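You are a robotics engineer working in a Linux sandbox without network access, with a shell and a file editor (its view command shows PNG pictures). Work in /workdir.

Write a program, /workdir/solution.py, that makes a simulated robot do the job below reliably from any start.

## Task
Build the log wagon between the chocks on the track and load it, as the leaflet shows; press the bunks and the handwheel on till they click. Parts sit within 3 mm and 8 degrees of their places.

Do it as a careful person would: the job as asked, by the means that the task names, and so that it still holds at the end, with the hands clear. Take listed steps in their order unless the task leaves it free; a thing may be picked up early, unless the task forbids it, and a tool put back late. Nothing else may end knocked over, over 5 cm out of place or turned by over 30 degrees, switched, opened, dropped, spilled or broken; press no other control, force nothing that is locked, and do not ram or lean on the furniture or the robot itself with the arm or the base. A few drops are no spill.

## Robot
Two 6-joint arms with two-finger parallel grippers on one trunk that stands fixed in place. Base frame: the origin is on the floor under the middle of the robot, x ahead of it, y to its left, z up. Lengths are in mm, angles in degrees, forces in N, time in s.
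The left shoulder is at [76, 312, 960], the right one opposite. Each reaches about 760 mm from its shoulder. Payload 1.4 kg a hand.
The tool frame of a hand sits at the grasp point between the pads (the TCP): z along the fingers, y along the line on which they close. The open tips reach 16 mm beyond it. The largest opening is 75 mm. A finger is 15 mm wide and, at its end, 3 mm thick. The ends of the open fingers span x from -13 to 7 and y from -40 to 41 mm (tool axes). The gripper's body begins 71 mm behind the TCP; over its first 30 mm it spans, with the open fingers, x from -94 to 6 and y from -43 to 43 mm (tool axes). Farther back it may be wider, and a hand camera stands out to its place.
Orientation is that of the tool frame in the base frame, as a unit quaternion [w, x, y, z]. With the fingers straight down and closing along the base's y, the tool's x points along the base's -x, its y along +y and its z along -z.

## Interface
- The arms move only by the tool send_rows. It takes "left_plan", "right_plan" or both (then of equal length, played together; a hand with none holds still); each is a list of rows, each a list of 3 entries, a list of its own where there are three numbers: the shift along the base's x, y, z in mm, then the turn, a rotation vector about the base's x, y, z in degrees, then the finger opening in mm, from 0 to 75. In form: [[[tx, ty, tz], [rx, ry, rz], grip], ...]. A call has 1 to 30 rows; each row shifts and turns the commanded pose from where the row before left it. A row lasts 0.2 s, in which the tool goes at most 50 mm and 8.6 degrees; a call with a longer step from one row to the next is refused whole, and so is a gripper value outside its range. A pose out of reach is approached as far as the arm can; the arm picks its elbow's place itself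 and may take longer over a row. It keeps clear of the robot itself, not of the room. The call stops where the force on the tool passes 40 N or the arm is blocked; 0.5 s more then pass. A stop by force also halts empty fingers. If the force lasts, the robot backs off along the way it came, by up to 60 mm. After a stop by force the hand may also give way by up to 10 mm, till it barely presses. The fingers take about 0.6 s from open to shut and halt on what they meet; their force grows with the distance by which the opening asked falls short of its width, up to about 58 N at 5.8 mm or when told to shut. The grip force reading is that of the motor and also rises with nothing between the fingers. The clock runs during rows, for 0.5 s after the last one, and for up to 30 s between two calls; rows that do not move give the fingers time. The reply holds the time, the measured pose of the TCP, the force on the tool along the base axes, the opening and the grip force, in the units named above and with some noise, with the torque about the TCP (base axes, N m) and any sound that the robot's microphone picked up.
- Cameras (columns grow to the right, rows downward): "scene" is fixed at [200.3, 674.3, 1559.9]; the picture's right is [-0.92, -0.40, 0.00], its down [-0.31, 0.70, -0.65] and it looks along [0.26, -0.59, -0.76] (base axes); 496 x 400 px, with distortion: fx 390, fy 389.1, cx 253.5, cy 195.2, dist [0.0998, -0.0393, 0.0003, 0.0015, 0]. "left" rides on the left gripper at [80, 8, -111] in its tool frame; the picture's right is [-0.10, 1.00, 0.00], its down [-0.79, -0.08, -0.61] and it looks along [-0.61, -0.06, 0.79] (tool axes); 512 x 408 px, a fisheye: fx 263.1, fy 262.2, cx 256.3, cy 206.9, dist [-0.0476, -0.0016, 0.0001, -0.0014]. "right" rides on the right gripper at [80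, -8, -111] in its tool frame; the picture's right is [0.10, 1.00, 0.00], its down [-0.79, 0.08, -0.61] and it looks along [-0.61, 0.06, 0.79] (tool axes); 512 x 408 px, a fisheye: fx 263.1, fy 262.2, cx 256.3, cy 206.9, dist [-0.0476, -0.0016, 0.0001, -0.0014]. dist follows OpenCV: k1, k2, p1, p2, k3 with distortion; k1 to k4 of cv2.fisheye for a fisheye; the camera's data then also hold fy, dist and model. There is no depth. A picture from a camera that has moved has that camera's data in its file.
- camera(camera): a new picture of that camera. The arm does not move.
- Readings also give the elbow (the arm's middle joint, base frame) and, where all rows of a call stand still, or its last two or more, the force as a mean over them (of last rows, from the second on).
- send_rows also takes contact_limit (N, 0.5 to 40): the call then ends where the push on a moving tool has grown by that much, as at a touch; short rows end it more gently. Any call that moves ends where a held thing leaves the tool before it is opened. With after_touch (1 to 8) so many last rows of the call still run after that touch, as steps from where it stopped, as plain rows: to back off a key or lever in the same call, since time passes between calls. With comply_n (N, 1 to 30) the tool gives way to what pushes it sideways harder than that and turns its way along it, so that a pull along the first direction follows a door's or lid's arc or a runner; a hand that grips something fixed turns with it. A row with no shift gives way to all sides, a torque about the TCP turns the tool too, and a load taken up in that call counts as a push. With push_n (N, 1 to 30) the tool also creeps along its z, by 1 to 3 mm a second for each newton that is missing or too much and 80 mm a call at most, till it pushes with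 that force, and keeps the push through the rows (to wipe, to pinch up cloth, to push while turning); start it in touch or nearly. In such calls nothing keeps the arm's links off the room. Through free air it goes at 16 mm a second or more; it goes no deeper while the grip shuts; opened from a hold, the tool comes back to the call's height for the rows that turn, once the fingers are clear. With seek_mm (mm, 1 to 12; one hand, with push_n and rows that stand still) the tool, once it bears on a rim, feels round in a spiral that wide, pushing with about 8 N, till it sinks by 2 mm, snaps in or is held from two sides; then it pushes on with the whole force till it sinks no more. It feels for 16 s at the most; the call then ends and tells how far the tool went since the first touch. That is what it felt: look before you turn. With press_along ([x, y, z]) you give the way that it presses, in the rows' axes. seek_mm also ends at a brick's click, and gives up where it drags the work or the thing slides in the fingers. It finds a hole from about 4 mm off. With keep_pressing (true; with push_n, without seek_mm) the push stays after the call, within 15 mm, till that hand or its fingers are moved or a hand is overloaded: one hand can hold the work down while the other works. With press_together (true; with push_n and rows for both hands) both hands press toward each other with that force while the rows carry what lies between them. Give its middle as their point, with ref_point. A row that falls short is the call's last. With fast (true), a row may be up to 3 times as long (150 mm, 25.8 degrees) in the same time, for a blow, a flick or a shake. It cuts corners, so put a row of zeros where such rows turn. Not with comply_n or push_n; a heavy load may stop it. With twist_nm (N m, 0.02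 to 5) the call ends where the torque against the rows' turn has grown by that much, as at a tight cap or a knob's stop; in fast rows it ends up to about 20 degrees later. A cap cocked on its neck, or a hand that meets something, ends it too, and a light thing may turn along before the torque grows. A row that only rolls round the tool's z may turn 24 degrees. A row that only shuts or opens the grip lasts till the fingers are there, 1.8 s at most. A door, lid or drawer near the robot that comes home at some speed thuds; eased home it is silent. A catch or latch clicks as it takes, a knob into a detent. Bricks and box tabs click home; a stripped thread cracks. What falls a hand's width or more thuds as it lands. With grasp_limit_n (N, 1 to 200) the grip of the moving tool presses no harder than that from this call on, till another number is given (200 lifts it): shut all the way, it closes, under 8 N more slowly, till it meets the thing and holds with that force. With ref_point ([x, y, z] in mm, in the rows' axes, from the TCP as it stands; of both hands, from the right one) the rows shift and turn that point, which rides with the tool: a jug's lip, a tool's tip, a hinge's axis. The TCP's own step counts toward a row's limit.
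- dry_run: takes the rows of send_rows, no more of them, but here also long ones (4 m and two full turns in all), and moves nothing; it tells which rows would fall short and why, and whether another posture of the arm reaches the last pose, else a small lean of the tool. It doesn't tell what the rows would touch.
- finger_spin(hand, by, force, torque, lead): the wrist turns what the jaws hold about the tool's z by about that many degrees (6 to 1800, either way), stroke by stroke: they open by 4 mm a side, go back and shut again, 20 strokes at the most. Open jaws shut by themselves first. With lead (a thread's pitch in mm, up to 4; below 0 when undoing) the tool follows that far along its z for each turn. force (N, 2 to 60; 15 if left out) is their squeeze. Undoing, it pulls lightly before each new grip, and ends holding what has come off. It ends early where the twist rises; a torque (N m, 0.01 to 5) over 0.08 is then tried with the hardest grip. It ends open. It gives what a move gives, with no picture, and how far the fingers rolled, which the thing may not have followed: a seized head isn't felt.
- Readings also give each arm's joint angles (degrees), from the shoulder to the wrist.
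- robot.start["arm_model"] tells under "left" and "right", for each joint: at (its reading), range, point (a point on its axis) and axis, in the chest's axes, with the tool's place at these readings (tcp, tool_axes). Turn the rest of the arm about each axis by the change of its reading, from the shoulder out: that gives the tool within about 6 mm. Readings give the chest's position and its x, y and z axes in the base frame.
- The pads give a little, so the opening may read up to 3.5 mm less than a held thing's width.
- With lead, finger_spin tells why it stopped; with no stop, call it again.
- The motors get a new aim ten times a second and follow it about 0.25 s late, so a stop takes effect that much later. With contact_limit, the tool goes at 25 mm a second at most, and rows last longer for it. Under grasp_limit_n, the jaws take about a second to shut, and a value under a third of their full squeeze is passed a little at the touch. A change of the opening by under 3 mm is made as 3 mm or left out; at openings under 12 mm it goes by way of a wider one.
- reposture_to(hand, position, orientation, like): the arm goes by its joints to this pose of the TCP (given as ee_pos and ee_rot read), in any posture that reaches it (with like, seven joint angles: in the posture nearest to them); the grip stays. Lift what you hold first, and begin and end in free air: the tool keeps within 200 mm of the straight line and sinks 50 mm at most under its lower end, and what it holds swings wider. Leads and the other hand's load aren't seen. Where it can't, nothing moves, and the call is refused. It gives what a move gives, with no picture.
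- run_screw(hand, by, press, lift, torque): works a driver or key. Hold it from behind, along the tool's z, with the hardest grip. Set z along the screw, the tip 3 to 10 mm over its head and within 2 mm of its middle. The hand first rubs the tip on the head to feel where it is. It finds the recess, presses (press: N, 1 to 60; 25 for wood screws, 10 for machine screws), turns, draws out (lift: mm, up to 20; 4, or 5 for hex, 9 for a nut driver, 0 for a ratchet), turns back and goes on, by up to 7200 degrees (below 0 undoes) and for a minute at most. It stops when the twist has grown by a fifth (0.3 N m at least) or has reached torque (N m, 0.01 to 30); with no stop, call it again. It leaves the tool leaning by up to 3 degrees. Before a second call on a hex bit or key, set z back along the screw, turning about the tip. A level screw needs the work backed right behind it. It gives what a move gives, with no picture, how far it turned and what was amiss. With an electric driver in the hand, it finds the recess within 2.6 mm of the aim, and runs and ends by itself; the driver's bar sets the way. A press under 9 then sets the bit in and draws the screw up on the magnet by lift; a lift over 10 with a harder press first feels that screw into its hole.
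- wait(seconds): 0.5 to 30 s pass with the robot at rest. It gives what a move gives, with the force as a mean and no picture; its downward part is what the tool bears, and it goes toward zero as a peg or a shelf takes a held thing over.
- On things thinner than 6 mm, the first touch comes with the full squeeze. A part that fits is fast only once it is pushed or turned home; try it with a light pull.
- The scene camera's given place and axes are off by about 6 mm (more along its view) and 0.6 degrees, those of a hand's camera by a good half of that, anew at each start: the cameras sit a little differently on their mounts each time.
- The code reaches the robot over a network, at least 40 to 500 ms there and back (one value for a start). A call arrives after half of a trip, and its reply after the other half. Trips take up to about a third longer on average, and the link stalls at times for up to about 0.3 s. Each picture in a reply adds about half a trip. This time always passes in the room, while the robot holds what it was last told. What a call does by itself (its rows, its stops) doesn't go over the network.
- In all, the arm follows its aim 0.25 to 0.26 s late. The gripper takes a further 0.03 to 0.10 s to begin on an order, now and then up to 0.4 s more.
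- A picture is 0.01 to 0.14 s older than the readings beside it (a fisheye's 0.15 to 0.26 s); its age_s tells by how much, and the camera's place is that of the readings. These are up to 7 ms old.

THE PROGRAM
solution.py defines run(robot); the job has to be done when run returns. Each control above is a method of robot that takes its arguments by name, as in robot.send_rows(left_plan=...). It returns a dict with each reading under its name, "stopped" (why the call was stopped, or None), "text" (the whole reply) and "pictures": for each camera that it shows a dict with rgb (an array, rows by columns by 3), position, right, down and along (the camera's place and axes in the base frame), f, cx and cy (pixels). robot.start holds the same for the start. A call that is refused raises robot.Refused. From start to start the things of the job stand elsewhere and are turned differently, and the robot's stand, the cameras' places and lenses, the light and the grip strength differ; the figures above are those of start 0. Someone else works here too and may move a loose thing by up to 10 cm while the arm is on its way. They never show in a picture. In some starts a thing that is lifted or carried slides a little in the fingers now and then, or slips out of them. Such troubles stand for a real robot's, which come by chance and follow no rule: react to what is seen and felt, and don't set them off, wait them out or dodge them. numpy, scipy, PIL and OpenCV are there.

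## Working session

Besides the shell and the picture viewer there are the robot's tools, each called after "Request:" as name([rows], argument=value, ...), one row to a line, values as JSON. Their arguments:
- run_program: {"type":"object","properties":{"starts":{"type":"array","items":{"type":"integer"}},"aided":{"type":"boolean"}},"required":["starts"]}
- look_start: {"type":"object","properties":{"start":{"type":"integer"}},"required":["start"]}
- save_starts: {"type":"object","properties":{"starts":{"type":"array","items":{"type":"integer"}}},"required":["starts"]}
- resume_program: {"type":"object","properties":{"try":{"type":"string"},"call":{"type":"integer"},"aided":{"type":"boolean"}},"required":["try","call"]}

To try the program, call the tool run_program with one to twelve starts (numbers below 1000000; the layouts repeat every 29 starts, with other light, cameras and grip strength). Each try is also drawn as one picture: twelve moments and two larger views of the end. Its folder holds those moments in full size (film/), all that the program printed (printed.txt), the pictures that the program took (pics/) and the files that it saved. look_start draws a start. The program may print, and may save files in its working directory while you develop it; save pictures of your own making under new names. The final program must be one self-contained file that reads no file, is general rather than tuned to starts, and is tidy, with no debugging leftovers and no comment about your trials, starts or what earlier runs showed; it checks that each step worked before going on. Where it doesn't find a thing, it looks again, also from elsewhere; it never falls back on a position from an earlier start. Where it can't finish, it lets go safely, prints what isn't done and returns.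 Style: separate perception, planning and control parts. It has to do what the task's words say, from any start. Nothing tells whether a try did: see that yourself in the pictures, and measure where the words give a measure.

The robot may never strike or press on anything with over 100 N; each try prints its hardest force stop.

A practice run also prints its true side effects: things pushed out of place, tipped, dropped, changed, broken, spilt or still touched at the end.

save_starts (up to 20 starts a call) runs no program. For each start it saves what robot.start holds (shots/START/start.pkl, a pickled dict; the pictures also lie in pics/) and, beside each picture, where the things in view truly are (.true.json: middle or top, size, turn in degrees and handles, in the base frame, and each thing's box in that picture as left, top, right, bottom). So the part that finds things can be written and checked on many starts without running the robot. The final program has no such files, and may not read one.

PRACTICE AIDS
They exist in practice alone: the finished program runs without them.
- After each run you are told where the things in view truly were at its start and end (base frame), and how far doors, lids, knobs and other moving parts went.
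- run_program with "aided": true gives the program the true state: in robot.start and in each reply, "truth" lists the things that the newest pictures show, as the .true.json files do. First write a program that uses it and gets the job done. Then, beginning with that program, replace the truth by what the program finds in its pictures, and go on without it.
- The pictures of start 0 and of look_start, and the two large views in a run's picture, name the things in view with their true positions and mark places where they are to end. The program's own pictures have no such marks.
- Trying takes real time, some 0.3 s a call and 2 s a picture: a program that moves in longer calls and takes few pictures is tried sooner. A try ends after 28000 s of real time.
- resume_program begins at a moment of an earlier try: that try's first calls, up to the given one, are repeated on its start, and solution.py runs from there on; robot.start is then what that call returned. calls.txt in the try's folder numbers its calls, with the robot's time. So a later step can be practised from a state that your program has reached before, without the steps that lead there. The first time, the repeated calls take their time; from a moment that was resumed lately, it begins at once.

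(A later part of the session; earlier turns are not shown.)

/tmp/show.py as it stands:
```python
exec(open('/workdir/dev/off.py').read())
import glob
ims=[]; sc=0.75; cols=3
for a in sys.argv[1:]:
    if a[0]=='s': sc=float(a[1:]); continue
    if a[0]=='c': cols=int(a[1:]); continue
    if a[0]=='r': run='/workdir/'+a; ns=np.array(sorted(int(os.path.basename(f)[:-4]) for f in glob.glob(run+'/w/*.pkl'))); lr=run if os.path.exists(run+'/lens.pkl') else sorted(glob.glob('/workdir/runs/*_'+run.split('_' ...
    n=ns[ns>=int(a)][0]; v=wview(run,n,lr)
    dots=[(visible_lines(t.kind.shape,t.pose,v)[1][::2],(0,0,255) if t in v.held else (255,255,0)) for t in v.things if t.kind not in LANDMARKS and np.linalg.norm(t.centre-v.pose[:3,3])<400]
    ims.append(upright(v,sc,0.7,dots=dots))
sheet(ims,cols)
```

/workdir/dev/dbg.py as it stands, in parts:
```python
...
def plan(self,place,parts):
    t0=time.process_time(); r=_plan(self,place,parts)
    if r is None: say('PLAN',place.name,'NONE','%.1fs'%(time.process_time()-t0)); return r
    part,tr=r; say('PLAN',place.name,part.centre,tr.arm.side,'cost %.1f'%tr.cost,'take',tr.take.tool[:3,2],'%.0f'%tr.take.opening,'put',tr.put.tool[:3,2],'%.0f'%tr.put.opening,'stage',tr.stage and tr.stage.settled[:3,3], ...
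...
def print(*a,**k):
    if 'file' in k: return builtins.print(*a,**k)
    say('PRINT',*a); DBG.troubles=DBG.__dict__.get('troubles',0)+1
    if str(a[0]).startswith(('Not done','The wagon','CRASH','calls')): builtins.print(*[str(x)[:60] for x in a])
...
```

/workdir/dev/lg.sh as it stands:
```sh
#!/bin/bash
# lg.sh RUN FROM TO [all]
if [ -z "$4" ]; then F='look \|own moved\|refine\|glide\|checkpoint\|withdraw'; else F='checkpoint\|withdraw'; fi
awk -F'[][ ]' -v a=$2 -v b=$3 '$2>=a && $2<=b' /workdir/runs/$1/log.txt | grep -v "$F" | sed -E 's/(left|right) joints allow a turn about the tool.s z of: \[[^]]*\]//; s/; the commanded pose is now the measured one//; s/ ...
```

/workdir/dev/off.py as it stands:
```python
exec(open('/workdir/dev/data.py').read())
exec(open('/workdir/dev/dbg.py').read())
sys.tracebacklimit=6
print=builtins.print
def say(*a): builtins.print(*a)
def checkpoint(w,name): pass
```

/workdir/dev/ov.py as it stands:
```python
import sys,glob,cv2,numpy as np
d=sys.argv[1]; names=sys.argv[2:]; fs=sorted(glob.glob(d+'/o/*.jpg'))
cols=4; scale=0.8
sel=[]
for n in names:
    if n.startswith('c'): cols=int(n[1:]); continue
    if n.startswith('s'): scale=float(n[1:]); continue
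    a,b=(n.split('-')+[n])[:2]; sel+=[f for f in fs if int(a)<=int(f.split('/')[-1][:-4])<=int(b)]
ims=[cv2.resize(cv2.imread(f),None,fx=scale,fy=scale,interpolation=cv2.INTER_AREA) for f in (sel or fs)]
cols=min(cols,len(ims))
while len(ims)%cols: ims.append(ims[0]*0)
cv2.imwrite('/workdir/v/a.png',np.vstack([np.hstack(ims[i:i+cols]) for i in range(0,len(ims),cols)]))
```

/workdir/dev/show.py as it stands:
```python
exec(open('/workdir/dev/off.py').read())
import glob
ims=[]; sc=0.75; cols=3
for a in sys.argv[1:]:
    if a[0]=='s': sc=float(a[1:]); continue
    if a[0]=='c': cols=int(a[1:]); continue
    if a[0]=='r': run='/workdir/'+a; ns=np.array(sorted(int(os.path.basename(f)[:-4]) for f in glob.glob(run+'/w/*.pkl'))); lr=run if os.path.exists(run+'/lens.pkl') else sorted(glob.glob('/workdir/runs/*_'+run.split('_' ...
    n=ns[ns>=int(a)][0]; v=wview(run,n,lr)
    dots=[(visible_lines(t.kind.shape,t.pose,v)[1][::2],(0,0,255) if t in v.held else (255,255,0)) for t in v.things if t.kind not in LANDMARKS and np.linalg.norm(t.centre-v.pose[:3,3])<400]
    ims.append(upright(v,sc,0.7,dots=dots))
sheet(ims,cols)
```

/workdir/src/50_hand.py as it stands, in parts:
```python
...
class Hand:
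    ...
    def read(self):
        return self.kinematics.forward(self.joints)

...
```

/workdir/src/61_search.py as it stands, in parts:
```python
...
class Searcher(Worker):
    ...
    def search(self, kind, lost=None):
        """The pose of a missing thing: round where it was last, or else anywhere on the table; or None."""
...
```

```bash
cd /workdir && W=170 dev/lg.sh 069_start100 1340 1362; W=190 dev/lg.sh 069_start100 1139 1153 a | grep -v "look\b" ; W=190 dev/lg.sh 069_start100 1188 1204 a | cut -c1-170;  rm -f v/a.png; ls runs/069_start100/o | awk -F. '$1>=1145 && $1<=1205' | tr '\n' ' '
```

```text
1340 bear left 7 clicks 3 F [-5.3 1. 7. ] tip [536.88 148.71 828.23] strain [ 0. 0.6 0.3 -0.1 2.8 -0.5]
1341 bear right 6 clicks 3 F [-4.7 -4.4 6.2] tip [538.78 47.9 824.23] strain [ 0. 0.7 0.4 3. -1.2 -0. ]
1342 bear left 10 clicks 3 F [-5.4 1. 10.7] tip [536.43 149.77 826.33] strain [ 0. 0.9 0.5 -0.3 4.3 -0.8]
1343 bear right 12 clicks 3 F [-3.7 -4. 11.8] tip [537.52 46.81 821.99] strain [ 0. 1.3 0.8 5.8 -2.4 -0.1]
1344 bear left 14 clicks 3 F [-4.2 0.8 16. ] tip [536.84 150.18 826.34] strain [ 0. 1.2 0.6 -0.3 5.8 -1.1]
1345 bear right 18 clicks 3 F [-2.9 -2.5 18.5] tip [536.3 46.41 819.6 ] strain [ 0. 1.9 1.2 8.6 -3.7 -0.1]
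1346 bear left 17 clicks 3 F [-3.8 0.8 19.5] tip [536.41 150.48 824.53] strain [ 0. 1.6 0.8 -0.5 7.2 -1.3]
1347 bear right 24 clicks 3 F [ 0.8 -0.5 23.1] tip [534.42 44.78 815.81] strain [ 0. 2.6 1.6 11.1 -5. -0. ]
1348 bear left 21 clicks 3 F [-0.3 0.7 23.2] tip [535.97 151.11 823.84] strain [ 0. 1.9 1. -0.5 8.6 -1.6]
1349 >> send_rows {} None / heard: snap
1349 bear right 30 clicks 4 F [-1.6 -1.4 23.7] tip [532.26 43.07 808.84] strain [ 0. 3.2 1.9 13.6 -6.2 -0. ]
1350 bear right 0 clicks 4 F [-3.1 -2.6 0.2] tip [539.4 47.99 824.51] strain [0. 0. 0. 0. 0. 0.]
1351 bear left 0 clicks 4 F [5.6 0.3 5.9] tip [537.48 149.2 828.98] strain [0. 0. 0. 0. 0. 0.]
1353 let_go [-0.4 -0.2 -2.4]
1356 run SNAPPED right bunk [0.07 0.13 0.2 ] 0.6
1356 PLAN near stake of the right bunk [371.46 333.12 781.85] left cost 0.1 take [ 0.27 0.21 -0.94] 24 put [ 0.31 -0.12 -0.94] 16 stage None 0.1s
1139 glide left left 0.2 off [-0.19 -0.15] F [-6.3 3.8 -0.7] 2 calls
1139 align [ 0.15 -0.19 10.67] 0.5
1144 glide left left -0.4 off [ 0.02 -0.05] F [ 1. -0.3 1. ] 5 calls
1146 stake 0.65/46 0.67/37 own moved [ 0.45 -0.04 0.66 0.09 0.02 -0.05] at [571.76 151.38 824.4 ]
1146 frame 0.83/402 0.65/219 own moved [-0.07 -0.02 -0.4 -0.02 0.07 0. ] at [536.49 100.01 773.56]
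1146 bunk 0.87/138 0.81/125 own moved [ 0.23 -0.11 0.39 0.02 -0.15 -0.04] at [536.22 151.82 815.21]
1146 lower 5.5 [0.04 0.59 4.68] 0.4 [ 1. -0.3 1. ]
1147 glide left left -0.1 off [0.39 0.02] F [-2. -0.3 -0.2] 1 calls
1149 stake 0.69/44 0.69/36 own moved [ 0.23 0.07 0.03 -0.05 0.17 0.03] at [571.27 151.42 820.98]
1149 frame 0.83/415 0.63/212 own moved [ 0.1 0.02 0.23 -0.03 -0.04 -0.01] at [536.47 99.98 773.82]
1149 bunk 0.88/131 0.81/120 own moved [-0.08 0.05 -0.19 -0.04 0.03 0. ] at [536.28 151.89 815.24]
1149 lower 2 [0.07 0.03 1.28] 0.6 [-2. -0.3 -0.2]
1151 >> send_rows {} None / heard: pop
1151 let_go [-3.7 2. -1.4]
1153 stake 0.74/62 0.71/62 own moved [-0.09 0.36 -2.31 0.47 -0.19 0. ] at [571.47 151.74 818.49]
1153 frame 0.83/370 0.63/220 own moved [ 0.02 0.04 -0.18 -0.02 -0. 0.07] at [536.49 100.06 773.65]
1153 bunk 0.90/129 0.83/120 own moved [-0.05 -0.17 0.12 -0.17 -0.01 0.09] at [536.08 152.02 815.19]
1153 run RESULT far stake of the left bunk [-0.02 0.39 -1.03] 0.1
1191 look 1191 left share 0.95 innov [-0.47 -1.05 -0.03 -0.11 -0.08 -0.2 ] doubt 0.27
1191 frame 0.80/557 own moved [ 0.5 0.29 0.21 0.14 -0.09 -0.13] at [536.87 99.84 773.76]
1193 look 1193 left share 0.94 innov [ 0.2 0.86 -0.13 -0.05 0.1 0.2 ] doubt 0.24
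1193 frame 0.81/537 own moved [-0.05 -0.04 0.02 0. 0.12 0.05] at [536.82 99.74 773.79]
1197 glide left left -0.6 off [0.49 0.7 ] F [6.4 1.4 3.7] 4 calls
1200 look 1200 right share 0.75 innov [ 0.08 0.07 -0.07 0.07 0.03 0.03] doubt 0.42
1200 bunk 0.52/98 own moved [ 0.95 1.27 0.57 -0.31 0.1 -0.12] at [537.72 46.94 816.47]
1203 look 1203 right share 0.86 innov [ 0.33 -0.03 0.16 -0.02 0.05 0.04] doubt 0.44
1203 bunk MISSING 0.22/68 own moved [ 0. 0. 0. -0. 0. -0.] at [537.72 46.94 816.47]
1203 PRINT right bunk: the bunk is not where it was
1145.jpg 1146.jpg 1148.jpg 1149.jpg 1152.jpg 1153.jpg 1191.jpg 1193.jpg 1200.jpg 1203.jpg 
```

```bash
cd /workdir && rm -f v/a.png && python3 dev/show.py s0.8 c3 runs/069_start100 1148 1149 1152 1153 1200 1203 2>&1 | tail -3; grep -n "1150\|1151" runs/069_start100/calls.txt | cut -c1-400 | head
```

```text
687:687 1151.2 s send_rows
1150:1150 1744.1 s send_rows
1151:1151 1745.9 s send_rows
```

View /workdir/v/a.png

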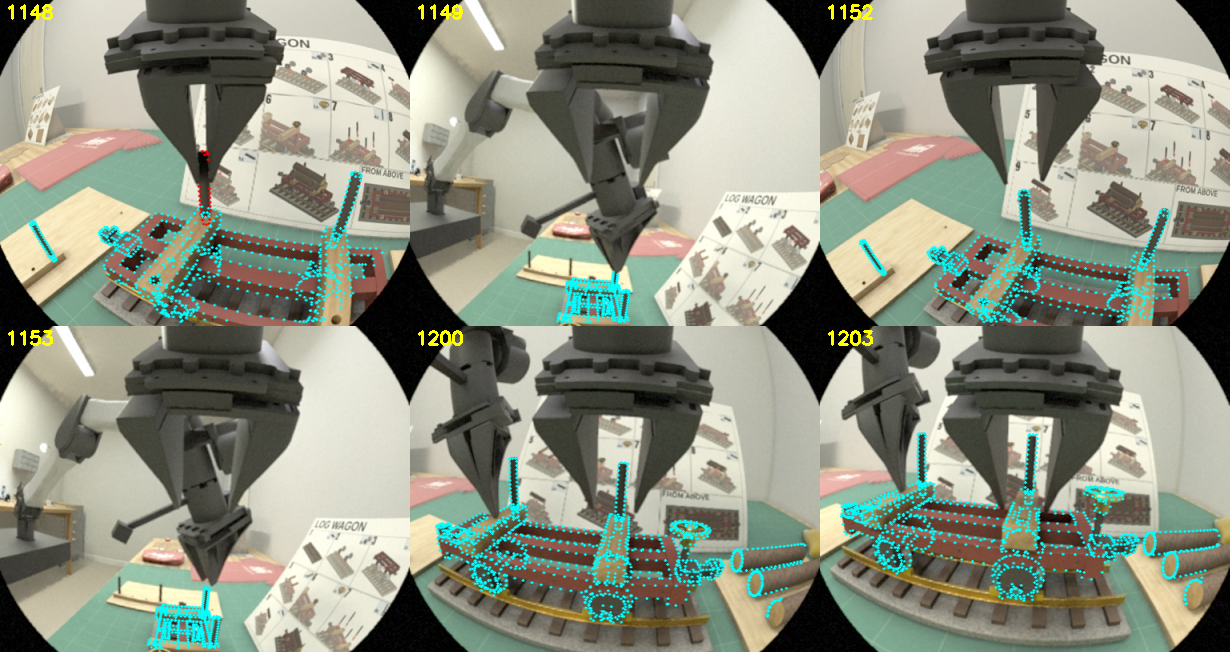

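```bash
cd /workdir && grep -l "heard:.*pop" runs/*/log.txt; for f in $(grep -l "heard:.*pop" runs/*/log.txt); do echo "== $f"; grep -v "look \|own moved\|refine" $f | grep -B3 -A2 "heard:.*pop" | cut -c1-150 | head -14; done 2>/dev/null | tail -70; W=170 dev/lg.sh 069_start100 470 500 | tail -22
```

```text
runs/049_start24/log.txt
runs/059_start53/log.txt
runs/069_start100/log.txt
== runs/049_start24/log.txt
[864 73s]    >> send_rows {'push_n': 30, 'press_along': [0, 0, -1]} None right joints allow a turn about the tool's z of: [210.0, -20.0] / heard: snap
[864 73s]    press right (30,) 3 [-8.  -4.2 29.4]
[865 73s]    ease right [10.7  7.4  4.9] [611.54  73.75 833.53]
[866 73s]    >> send_rows {} None right joints allow a turn about the tool's z of: [210.0, -20.0] / heard: pop
[867 73s]    ease left [-0.5 -4.4  5.7] [606.81 184.59 847.58]
[868 73s]    >> send_rows {} None left joints allow a turn about the tool's z of: [30.0, 0.0] / heard: snap
== runs/059_start53/log.txt
[1012 239s]      glide left left -0.4 off [-0.71 -0.31] F [ 2.2 -0.5  1.2] 8 calls
[1016 239s]      glide left left -0.2 off [0.46 0.49] F [3.4 0.  3.3] 4 calls
[1016 239s]    align [ 0.49 -0.45 10.27] 0.5
[1019 239s]    >> send_rows {} None left joints allow a turn about the tool's z of: [110.0, -120.0] / heard: pop
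[1020 239s]      glide left left -1.1 off [-1.04  0.8 ] F [ 4.4 -0.9 -0.3] 4 calls
[1022 240s]       (track) 0.53/122 0.56/147 sup 0.55 [603.61 150.59 741.26]
== runs/069_start100/log.txt
[1146 320s]    lower 5.5 [0.04 0.59 4.68] 0.4 [ 1.  -0.3  1. ]
[1147 320s]      glide left left -0.1 off [0.39 0.02] F [-2.  -0.3 -0.2] 1 calls
[1149 321s]    lower 2 [0.07 0.03 1.28] 0.6 [-2.  -0.3 -0.2]
[1151 321s]    >> send_rows {} None left joints allow a turn about the tool's z of: [170.0, -70.0] / heard: pop
[1151 321s]    let_go [-3.7  2.  -1.4]
[1153 322s]    run RESULT far stake of the left bunk [-0.02  0.39 -1.03] 0.1
481 align [ 0.01 -0.26 8.37] 0.4
491 lower 4 [ 0.19 -0.45 2.09] 0.8 [2.3 1.4 1.1]
494 bear right 6 clicks 1 F [1.3 2.5 9.6] tip [534.17 47.65 824.2 ] strain [ 0. 0.6 0.4 2.9 -1.4 0. ]
495 >> send_rows {} None / heard: snap
495 bear right 12 clicks 2 F [ 1.4 1.1 14.6] tip [532.97 46.58 822.2 ] strain [ 0. 1.3 0.8 5.8 -2.7 0. ]
496 bear right 0 clicks 2 F [-3.1 -2.8 0.1] tip [535.3 47.85 825.79] strain [0. 0. 0. 0. 0. 0.]
498 let_go [ 0.4 1.2 -2. ]
500 run RESULT right bunk [0.28 0.03 0.38] 0.3
500 PLAN handwheel [645.8 331.27 751.01] left cost 4.1 take [ 0.5 0. -0.87] 41 put [ 0.43 -0.25 -0.87] 31 stage [430.32 -27.25 746.77] 4.3s
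```

```bash
cd /workdir && W=150 dev/lg.sh 069_start94 600 990 | grep -v "FIND\|bear" | head -64; grep -n "stopped in\|force" runs/069_start113/log.txt | cut -c1-260 | head -5
```

```text
608 align [-0.21 0.35 9.41] 0.5
616 lower 4 [-0.34 0.1 4.33] 0.7 [-0.6 0.7 0.6]
619 >> send_rows {} None / heard: snap
622 let_go [ 0.8 -0.9 -1.7]
624 run RESULT right bunk [-0.06 0.11 0.26] 0.7
624 PLAN handwheel [638.22 372.03 757.44] left cost 0.5 take [ 0.44 0.26 -0.86] 42 put [ 0.43 -0.24 -0.87] 34 stage None 0.1s
638 take opening 24.0
650 align [-0.13 0.02 8.68] 0.8
658 lower 3.5 [-0.48 0.31 8.11] 5.7 [ 4.7 -3.8 3.1]
675 align [-0.16 -0.34 8.21] 0.2
686 lower 3.5 [0.38 0.6 8.4 ] 5.5 [ 3.6 -5. 4.1]
702 align [0.06 0.6 7.12] 0.3
710 lower 3.5 [-0.15 0.07 8.34] 7.3 [ 4.5 -4.5 3.2]
727 align [-0.16 -1.09 8.03] 0.2
735 lower 3.5 [ 0.16 -1.21 6.98] 0.7 [ 2.9 -3.4 2.8]
743 align [-0.71 -0.04 8.25] 1.1
751 lower 3.5 [-0.25 0.55 8.26] 4.9 [ 3.5 -3.7 3.1]
768 align [ 0.81 -0.26 8.49] 0.8
776 lower 3.5 [0.68 0.55 8.35] 6.6 [ 2.8 -4.6 3.8]
777 PRINT handwheel: the handwheel does not go in
787 search [593.67 147.94 774.11]
789 >> send_rows {} None left hand out of reach, approached as far as the arm can: row 11 (row 11: the arm would meet the other arm; short by 9.0 mm a
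789 PRINT handwheel: the left arm was stopped: out of reach
804 let_go [ 1.1 0.8 -2.5]
805 set_down None
805 put_away None
811 search [442.2 152.12 741.96]
811 PLAN handwheel [442.51 152. 748.46] left cost 0.9 take [ 0.43 -0.15 -0.89] 42 put [ 0.49 -0.08 -0.87] 34 stage None 0.1s
824 take opening 24.2
838 align [0.6 0.49 8.56] 0.6
843 lower 3.5 [ 0.13 -0.33 4.81] 0.2 [ 1.4 -0.2 0.5]
848 lower 2 [ 0.12 -0.16 2.46] 0.3 [1.4 0. 1.2]
850 let_go [-0.8 -0.5 -2. ]
852 run RESULT handwheel [0.17 0.03 1.58] 1.5
852 PLAN snapping ('cost 0.2 0.6', [0.55, 0.34, -0.76], [0.26, -0.22, -0.94], [593.0, 200.0, 830.0]) 0.4s
884 >> send_rows {} None / heard: snap
888 let_go [ 0.3 0.6 -1.7]
891 run SNAPPED handwheel [ 0.85 -0.71 0.51] 0.9
891 PLAN far stake of the right bunk [504.89 363.86 781.61] left cost 1.1 take [ 0.32 0.56 -0.77] 24 put [ 0.64 -0.1 -0.76] 16 stage None 0.2s
905 take opening 6.8
918 align [-0.39 -0.4 9.56] 0.4
927 lower 5.5 [-0.24 0.18 5.01] 0.8 [ 0.8 -0.2 1.3]
931 lower 2 [-0.29 -0.31 1.6 ] 0.9 [ 0.9 -0.1 1.7]
933 let_go [-1.3 -0.1 -1.9]
935 run RESULT far stake of the right bunk [-0.12 -0.1 -0.32] 0.3
935 PLAN far stake of the left bunk [541.89 363.97 781.56] left cost 0.8 take [ 0.5 -0.29 -0.82] 24 put [ 0.49 -0.29 -0.82] 16 stage None 0.2s
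949 take opening 7.0
966 align [-0.7 0.03 10.01] 0.1
974 PRINT far stake of the left bunk: the frame is not where it was
983 search [595.09 147.2 774.19]
251:[288 129s]    >> send_rows {} stopped in row 1 (right hand): the force on the tool passed its limit at 40 N (the readings are from after the stop); the commanded pose is now the measured one right joints allow a turn about the tool's z of: [10.0, -220.0] /
540:[477 171s]    >> send_rows {'push_n': 10, 'press_along': [0, 0, -1], 'seek_mm': 3} stopped in row 3 (right hand): it sank and bears again, or is held from two sides; the commanded pose is now the measured one right joints allow a turn about the tool's z of
```

```bash
cd /workdir && W=190 dev/lg.sh 069_start113 247 298 a | grep -v "look [0-9]" | cut -c1-180 | tail -32; rm -f v/a.png; ls runs/069_start113/o | awk -F. '$1>=255 && $1<=300' | tr '\n' ' '; ls runs/069_start94/o | awk -F. '$1>=630 && $1<=712' | tr '\n' ' '
```

```text
247 frame 0.78/261 0.78/633 own moved [-0.08 -0.15 -0.01 0.03 -0.02 0.01] at [456.41 -12.81 774.67]
247 run RESULT left coupler [-0.26 0.15 -0.05] 0.6
247 PLAN right coupler [560.32 213.85 754.07] left cost 2.5 take [ 0.16 -0.18 -0.97] 34 put [ 0.25 -0.43 -0.87] 30 stage [346.57 -22.86 742. ] 6.2s
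251 coupler 0.67/114 own moved [0.17 0.25 0. 0.26 1.29 0.36] at [558.55 214.06 748.39]
254 coupler 0.65/112 own moved [ 0.19 -0.31 0.02 -0.57 -0.76 0.02] at [558.75 213.75 748.4 ]
257 glide left left 0.3 off [-0.02 -0.1 ] F [-4.3 0.8 1.5] 3 calls
259 coupler 0.61/86 own moved [ 0.01 0.01 0. 0.47 0.09 -0.52] at [558.71 213.62 748.42]
261 coupler 0.52/87 own moved [ 0.02 0.04 0.05 0.08 -0. 0.29] at [557.02 213.93 770.31]
261 take opening 17.1
264 coupler 0.64/86 own moved [-0.07 -0.04 -0.11 -0.11 -0.04 -0.37] at [347.9 -18.04 762.84]
266 coupler 0.64/89 own moved [0.02 0.07 0.02 0.06 0.01 0.07] at [346.1 -22.62 746.22]
269 glide left left -0.2 off [-0.49 0.06] F [-2.2 1.1 1.9] 3 calls
271 let_go [ 0.6 -0.2 -2.6]
272 coupler 0.70/117 own moved [-0.34 0.76 -0.06 -0.45 0.36 0.4 ] at [345.74 -22.04 741.94]
272 set_down None
272 PLAN right coupler [345.78 -21.99 747.94] right cost 0.9 take [-0.01 -0.01 -1. ] 34 put [-0. 0. -1.] 26 stage None 1.8s
276 coupler 0.67/125 own moved [ 0.26 -0.5 0.02 0.28 -0.58 0.24] at [346. -22.54 741.95]
279 coupler 0.58/124 own moved [-0.03 0.31 -0.01 0.28 0.78 0.25] at [345.98 -22.23 741.94]
287 glide right left -0.6 off [ 5.01 -3.61] F [-4.3 -2.6 24. ] 8 calls
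288 >> send_rows {} stopped in row 1 (right hand): the force on the tool passed its limit at 40 N (the readings are from after the stop) / stops so far: 1, the hardest at 40 N / st
288 PRINT right coupler: the fingers shut to 24 mm on the coupler
289 >> send_rows {} None / stops so far: 1, the hardest at 40 N
290 >> send_rows {} None / stops so far: 1, the hardest at 40 N
291 >> send_rows {} None / stops so far: 1, the hardest at 40 N
293 >> send_rows {} None / stops so far: 1, the hardest at 40 N
295 >> send_rows {} None / stops so far: 1, the hardest at 40 N
296 refine coupler [344.23 -23.52 748.05] s0.75 p0.54 up 1.00 3 1.9s
296 FIND coupler 1 3 views -> [array([344.23, -23.52, 748.05])] 0
296 search [344.29 -23.5 742.05]
296 PLAN right coupler [344.23 -23.52 748.05] right cost 2.3 take [-0.29 0.49 -0.82] 34 put [-0. 0.57 -0.82] 26 stage None 3.1s
297 >> send_rows {} None / stops so far: 1, the hardest at 40 N
298 >> send_rows {} None / stops so far: 1, the hardest at 40 N
259.jpg 261.jpg 264.jpg 266.jpg 272.jpg 276.jpg 279.jpg 299.jpg 631.jpg 636.jpg 638.jpg 642.jpg 643.jpg 645.jpg 646.jpg 657.jpg 658.jpg 661.jpg 662.jpg 667.jpg 668.jpg 685.jpg 686.jpg 689.jpg 690.jpg 694.jpg 695.jpg 709.jpg 710.jpg 
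```

```bash
cd /workdir && rm -f v/a.png && python3 dev/show.py s0.8 c3 runs/069_start113 276 279 299 2>&1 | tail -3; python3 dev/ov.py 2>&1 | tail -1; mv v/a.png v/b.png; python3 dev/ov.py runs/069_start94 636-668 s0.7 c4 | tail -1
```

```text
IndexError: list index out of range
```

View /workdir/v/b.png

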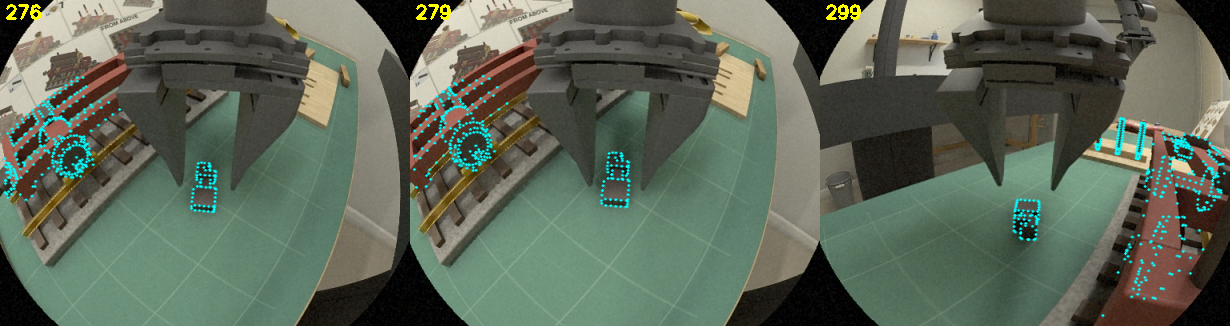

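View /workdir/v/a.png

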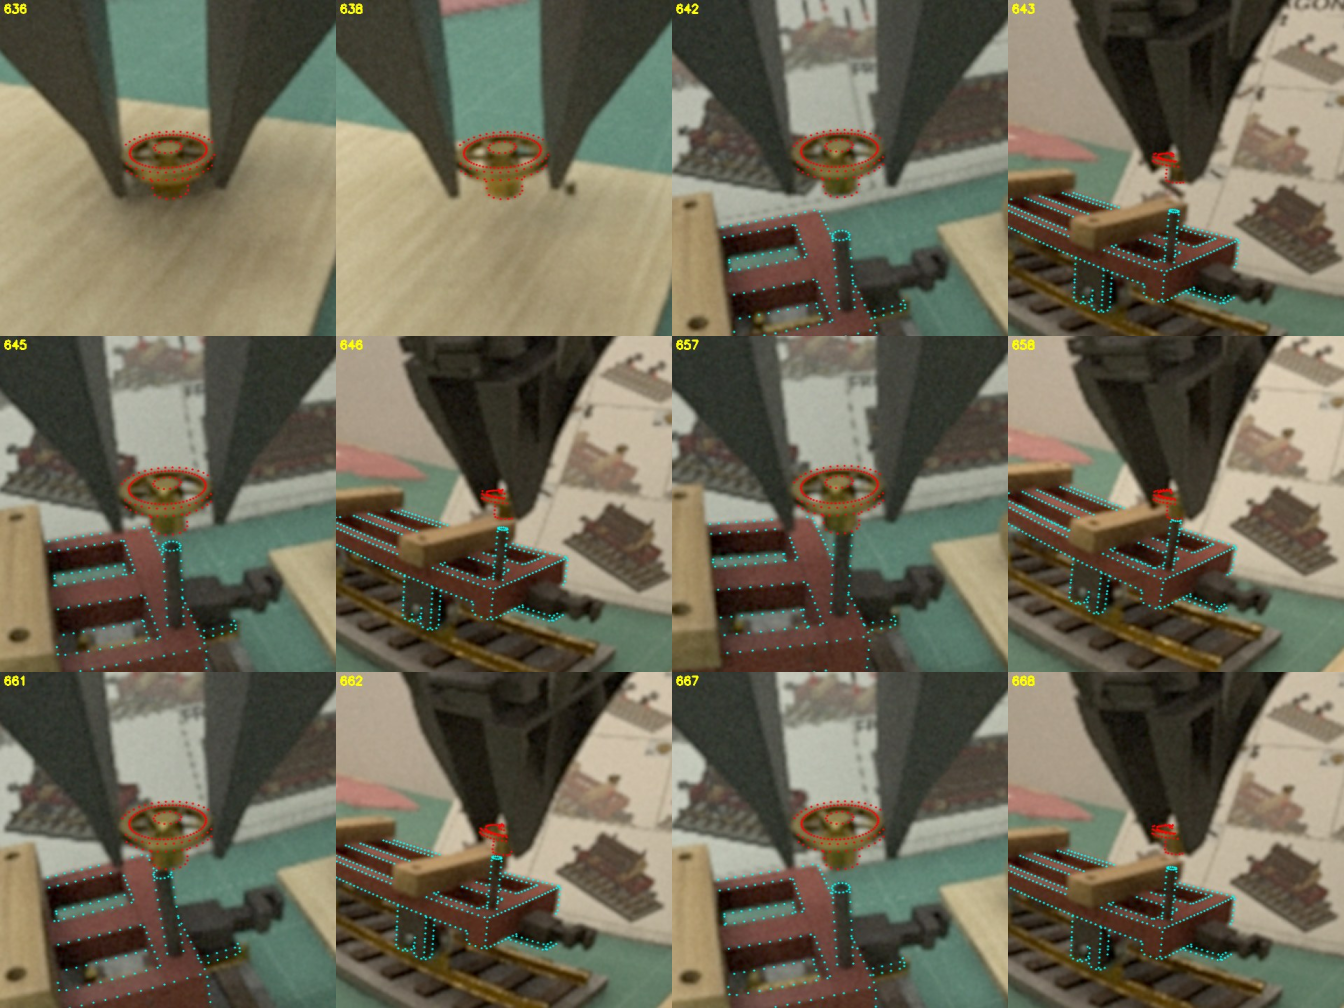

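```bash
cd /workdir && python3 - <<'P'
import re,glob,numpy as np
F=[];big=[]
for f in sorted(glob.glob('runs/069_*/log.txt')+glob.glob('runs/065_*/log.txt')):
    L=open(f).read().split('\n'); plan=''
    for i,l in enumerate(L):
        if 'PLAN' in l: plan=l
        m=re.search(r'glide (\w+) left (\S+) off \[(.*?)\] F \[(.*?)\] (\d+) calls',l)
        if m:
            fz=float(m[4].split()[2]); F.append(fz)
            if fz>7.5: big.append((f[5:17],l.split()[0],m[1],m[2],m[3],fz,m[5],' '.join(plan.split()[3:5]),'|',L[i+1][10:50]))
print(len(F),np.percentile(F,[1,50,90,99,99.7]))
for b in big[:40]: print(*b)
# number of tries per fitting
import collections
C=collections.defaultdict(list)
for f in sorted(glob.glob('runs/069_*/log.txt')+glob.glob('runs/065_*/log.txt')):
    n=0
    for l in open(f):
        if '   align' in l: n+=1
        m=re.search(r'RESULT (.*?) \[',l)
        if m: C[[k for k in ('wheelset','frame','coupler','handwheel','stake','bunk','log') if k in m[1]][0]].append(n); n=0
for k,v in C.items(): print(k,sorted(collections.Counter(v).items()))
P
```

```text
2575 [-1.7     0.9     2.4     7.526  11.4946]
065_start74/ [520 left -0.7 -0.12 -0.76 9.1 9 snapping ('cost |    look 523 right share 0.96 innov [-0.7
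065_start75/ [429 right 0.2 0.3  1.05 10.7 4 left bunk |     bear right 6 clicks 0 F [-1.1  0.3 1
065_start75/ [472 right 2.0 0.04 0.44 7.8 7 right bunk |    look 473 right share 0.90 innov [ 0.4
065_start75/ [482 right 1.1 -0.17  0.07 9.0 4 right bunk |     bear right 6 clicks 1 F [-3.9 -3.5 1
065_start75/ [818 left 0.2 -0.74  0.79 9.4 6 near stake |    look 819 left share 0.94 innov [ 0.44
065_start76/ [507 left 0.1 0.09 0.21 8.4 6 right bunk |     bear left 6 clicks 1 F [-5.   2.2 11
065_start77/ [238 left 0.1 -0.23  0.44 10.3 6 left coupler |    let_go [ 0.4 -0.4 -1. ]
065_start80/ [1155 left 0.2 1.28 0.49 8.1 4 near stake | ]    let_go [-0.1 -0.5 -1.5]
065_start80/ [1182 left 0.5 -1.18  0.55 12.0 6 near stake | ]    let_go [ 0.6  0.  -2.6]
065_start81/ [1202 right 0.0 0.01 0.08 8.8 7 top log | ]    let_go [ 1.3  0.1 -2.2]
065_start83/ [426 left 0.1 0.44 0.38 7.6 6 left bunk |     bear left 6 clicks 0 F [ 0.9  0.2 13
065_start83/ [490 right 1.8 -0.04 -0.3  7.7 8 right bunk |    look 491 right share 0.85 innov [ 0.0
065_start83/ [1020 left 2.1 -0.43 -0.22 11.3 6 near stake | ]    align [ 0.24 -0.44 12.63] 1.3
065_start83/ [1026 left 5.6 -0.41 -0.82 15.6 6 near stake | ]   look 1027 left share 0.97 innov [-0.
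065_start84/ [291 right -0.3  2.18 -3.47 21.8 7 right coupler |   look 293 right share 0.84 innov [ 0.64
065_start85/ [621 left 1.9  1.47 -0.54 10.4 7 far stake |    look 622 left share 0.93 innov [ 0.59
069_start100 [305 left -0.0 0.19 0.12 8.9 6 right coupler |     let_go [ 3.5 -1.1 -2.4]
069_start100 [985 left 3.3 2.22 1.87 13.5 6 handwheel [388.89 |    look 987 left share 0.93 innov [-0.22
069_start113 [287 right -0.6  5.01 -3.61 24.0 8 right coupler |     >> send_rows {} stopped in row 1 (ri
069_start113 [474 right 1.3 0.4  0.32 11.2 8 right bunk |    look 475 right share 0.90 innov [ 0.3
069_start113 [482 right 0.1  0.06 -0.44 9.0 2 right bunk |     >> send_rows {} None right joints al
069_start88/ [382 left 1.5 1.2  0.02 13.1 10 left bunk |    look 383 left share 0.91 innov [ 0.46
069_start89/ [702 left 3.0 0.48 0.95 12.0 6 near stake |    look 703 left share 0.96 innov [ 1.09
069_start93/ [481 right 0.7 0.01 0.28 8.1 5 right bunk |     bear right 6 clicks 1 F [-1.9  0.9 1
069_start94/ [417 left -0.1 4.09 3.56 30.8 7 right coupler |     let_go [ 0.5 -1.3 -3.1]
069_start94/ [546 left 0.6  0.78 -0.26 10.8 10 left bunk |    look 547 left share 0.83 innov [ 0.6 
wheelset [(1, 46), (2, 2)]
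frame [(1, 23), (2, 1)]
coupler [(1, 46), (2, 1), (3, 1)]
bunk [(1, 47)]
handwheel [(1, 17), (2, 2), (7, 1), (11, 1), (13, 2)]
stake [(1, 84), (2, 13)]
log [(1, 68)]
```

```bash
cd /workdir && for r in runs/065_start* runs/069_start*; do if grep -q "handwheel does not go" $r/log.txt; then echo "== $r"; grep -E "PLAN handwheel|handwheel does|RESULT handwheel" $r/log.txt | cut -c1-160 | sed -E 's/ +/ /g'; fi; done; for r in runs/065_start* runs/069_start*; do grep "PLAN handwheel" $r/log.txt | tail -1 | sed -E 's/.*PLAN handwheel \[([^]]*)\].*/\1/' | awk '{printf "%s ", $3}'; done; rm -f v/a.png; python3 dev/ov.py runs/069_start100 598-659 s0.7 c4 | tail -1
```

```text
== runs/065_start78
[516 165s] PLAN handwheel [735. 309.19 747.72] left cost 3.6 take [ 0.75 -0. -0.67] 42 put [ 0.66 -0.39 -0.64] 34 stage None 1.3s
[684 210s] PRINT handwheel: the handwheel does not go in
[807 235s] run RESULT handwheel [ 0.23 -0.25 1.08] 0.3
== runs/065_start80
[482 162s] PLAN handwheel NONE 0.2s
[587 179s] PLAN handwheel [743.93 340.84 748.59] left cost 3.6 take [ 0.77 0.21 -0.6 ] 42 put [-0.01 -0.82 -0.57] 34 stage None 1.1s
[723 200s] PRINT handwheel: the handwheel does not go in
[865 229s] PRINT handwheel: the handwheel does not go in
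[893 237s] PLAN handwheel [380.6 158.03 749.56] left cost 0.6 take [ 0.08 0.54 -0.84] 42 put [ 0.34 0.01 -0.94] 34 stage None 0.2s
[936 246s] run RESULT handwheel [0.62 0.22 1.11] 0.4
== runs/069_start100
[500 202s] PLAN handwheel [645.8 331.27 751.01] left cost 4.1 take [ 0.5 0. -0.87] 41 put [ 0.43 -0.25 -0.87] 31 stage [430.32 -27.25 746.77] 4.3s
[526 221s] PLAN handwheel [692.06 347.66 749.41] left cost 4.4 take [ 0.61 0.35 -0.71] 41 put [-0. -0.71 -0.71] 31 stage [436.42 -24.99 746.38] 1.9s
[559 224s] PLAN handwheel [434.81 -30.21 750.54] right cost 2.3 take [ 0.18 0.53 -0.83] 42 put [ 0.3 -0.17 -0.94] 34 stage None 0.1s
[761 255s] PRINT handwheel: the handwheel does not go in
[954 285s] PRINT handwheel: the handwheel does not go in
[973 293s] PLAN handwheel [388.89 113.7 750.09] left cost 1.9 take [-0.08 0.12 -0.99] 42 put [ 0. -0.69 -0.72] 34 stage None 0.3s
[1024 303s] run RESULT handwheel [-0.26 0.11 1.28] 0.0
== runs/069_start94
[624 218s] PLAN handwheel [638.22 372.03 757.44] left cost 0.5 take [ 0.44 0.26 -0.86] 42 put [ 0.43 -0.24 -0.87] 34 stage None 0.1s
[777 256s] PRINT handwheel: the handwheel does not go in
[811 268s] PLAN handwheel [442.51 152. 748.46] left cost 0.9 take [ 0.43 -0.15 -0.89] 42 put [ 0.49 -0.08 -0.87] 34 stage None 0.1s
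[852 280s] run RESULT handwheel [0.17 0.03 1.58] 1.5
748.91 748.46 757.2 748.57 747.72 748.44 749.56 756.02 748.35 748.86 748.92 750.09 748.26 748.91 756.76 748.67 749.07 749.12 748.81 748.97 756.88 749.1 748.46 
```

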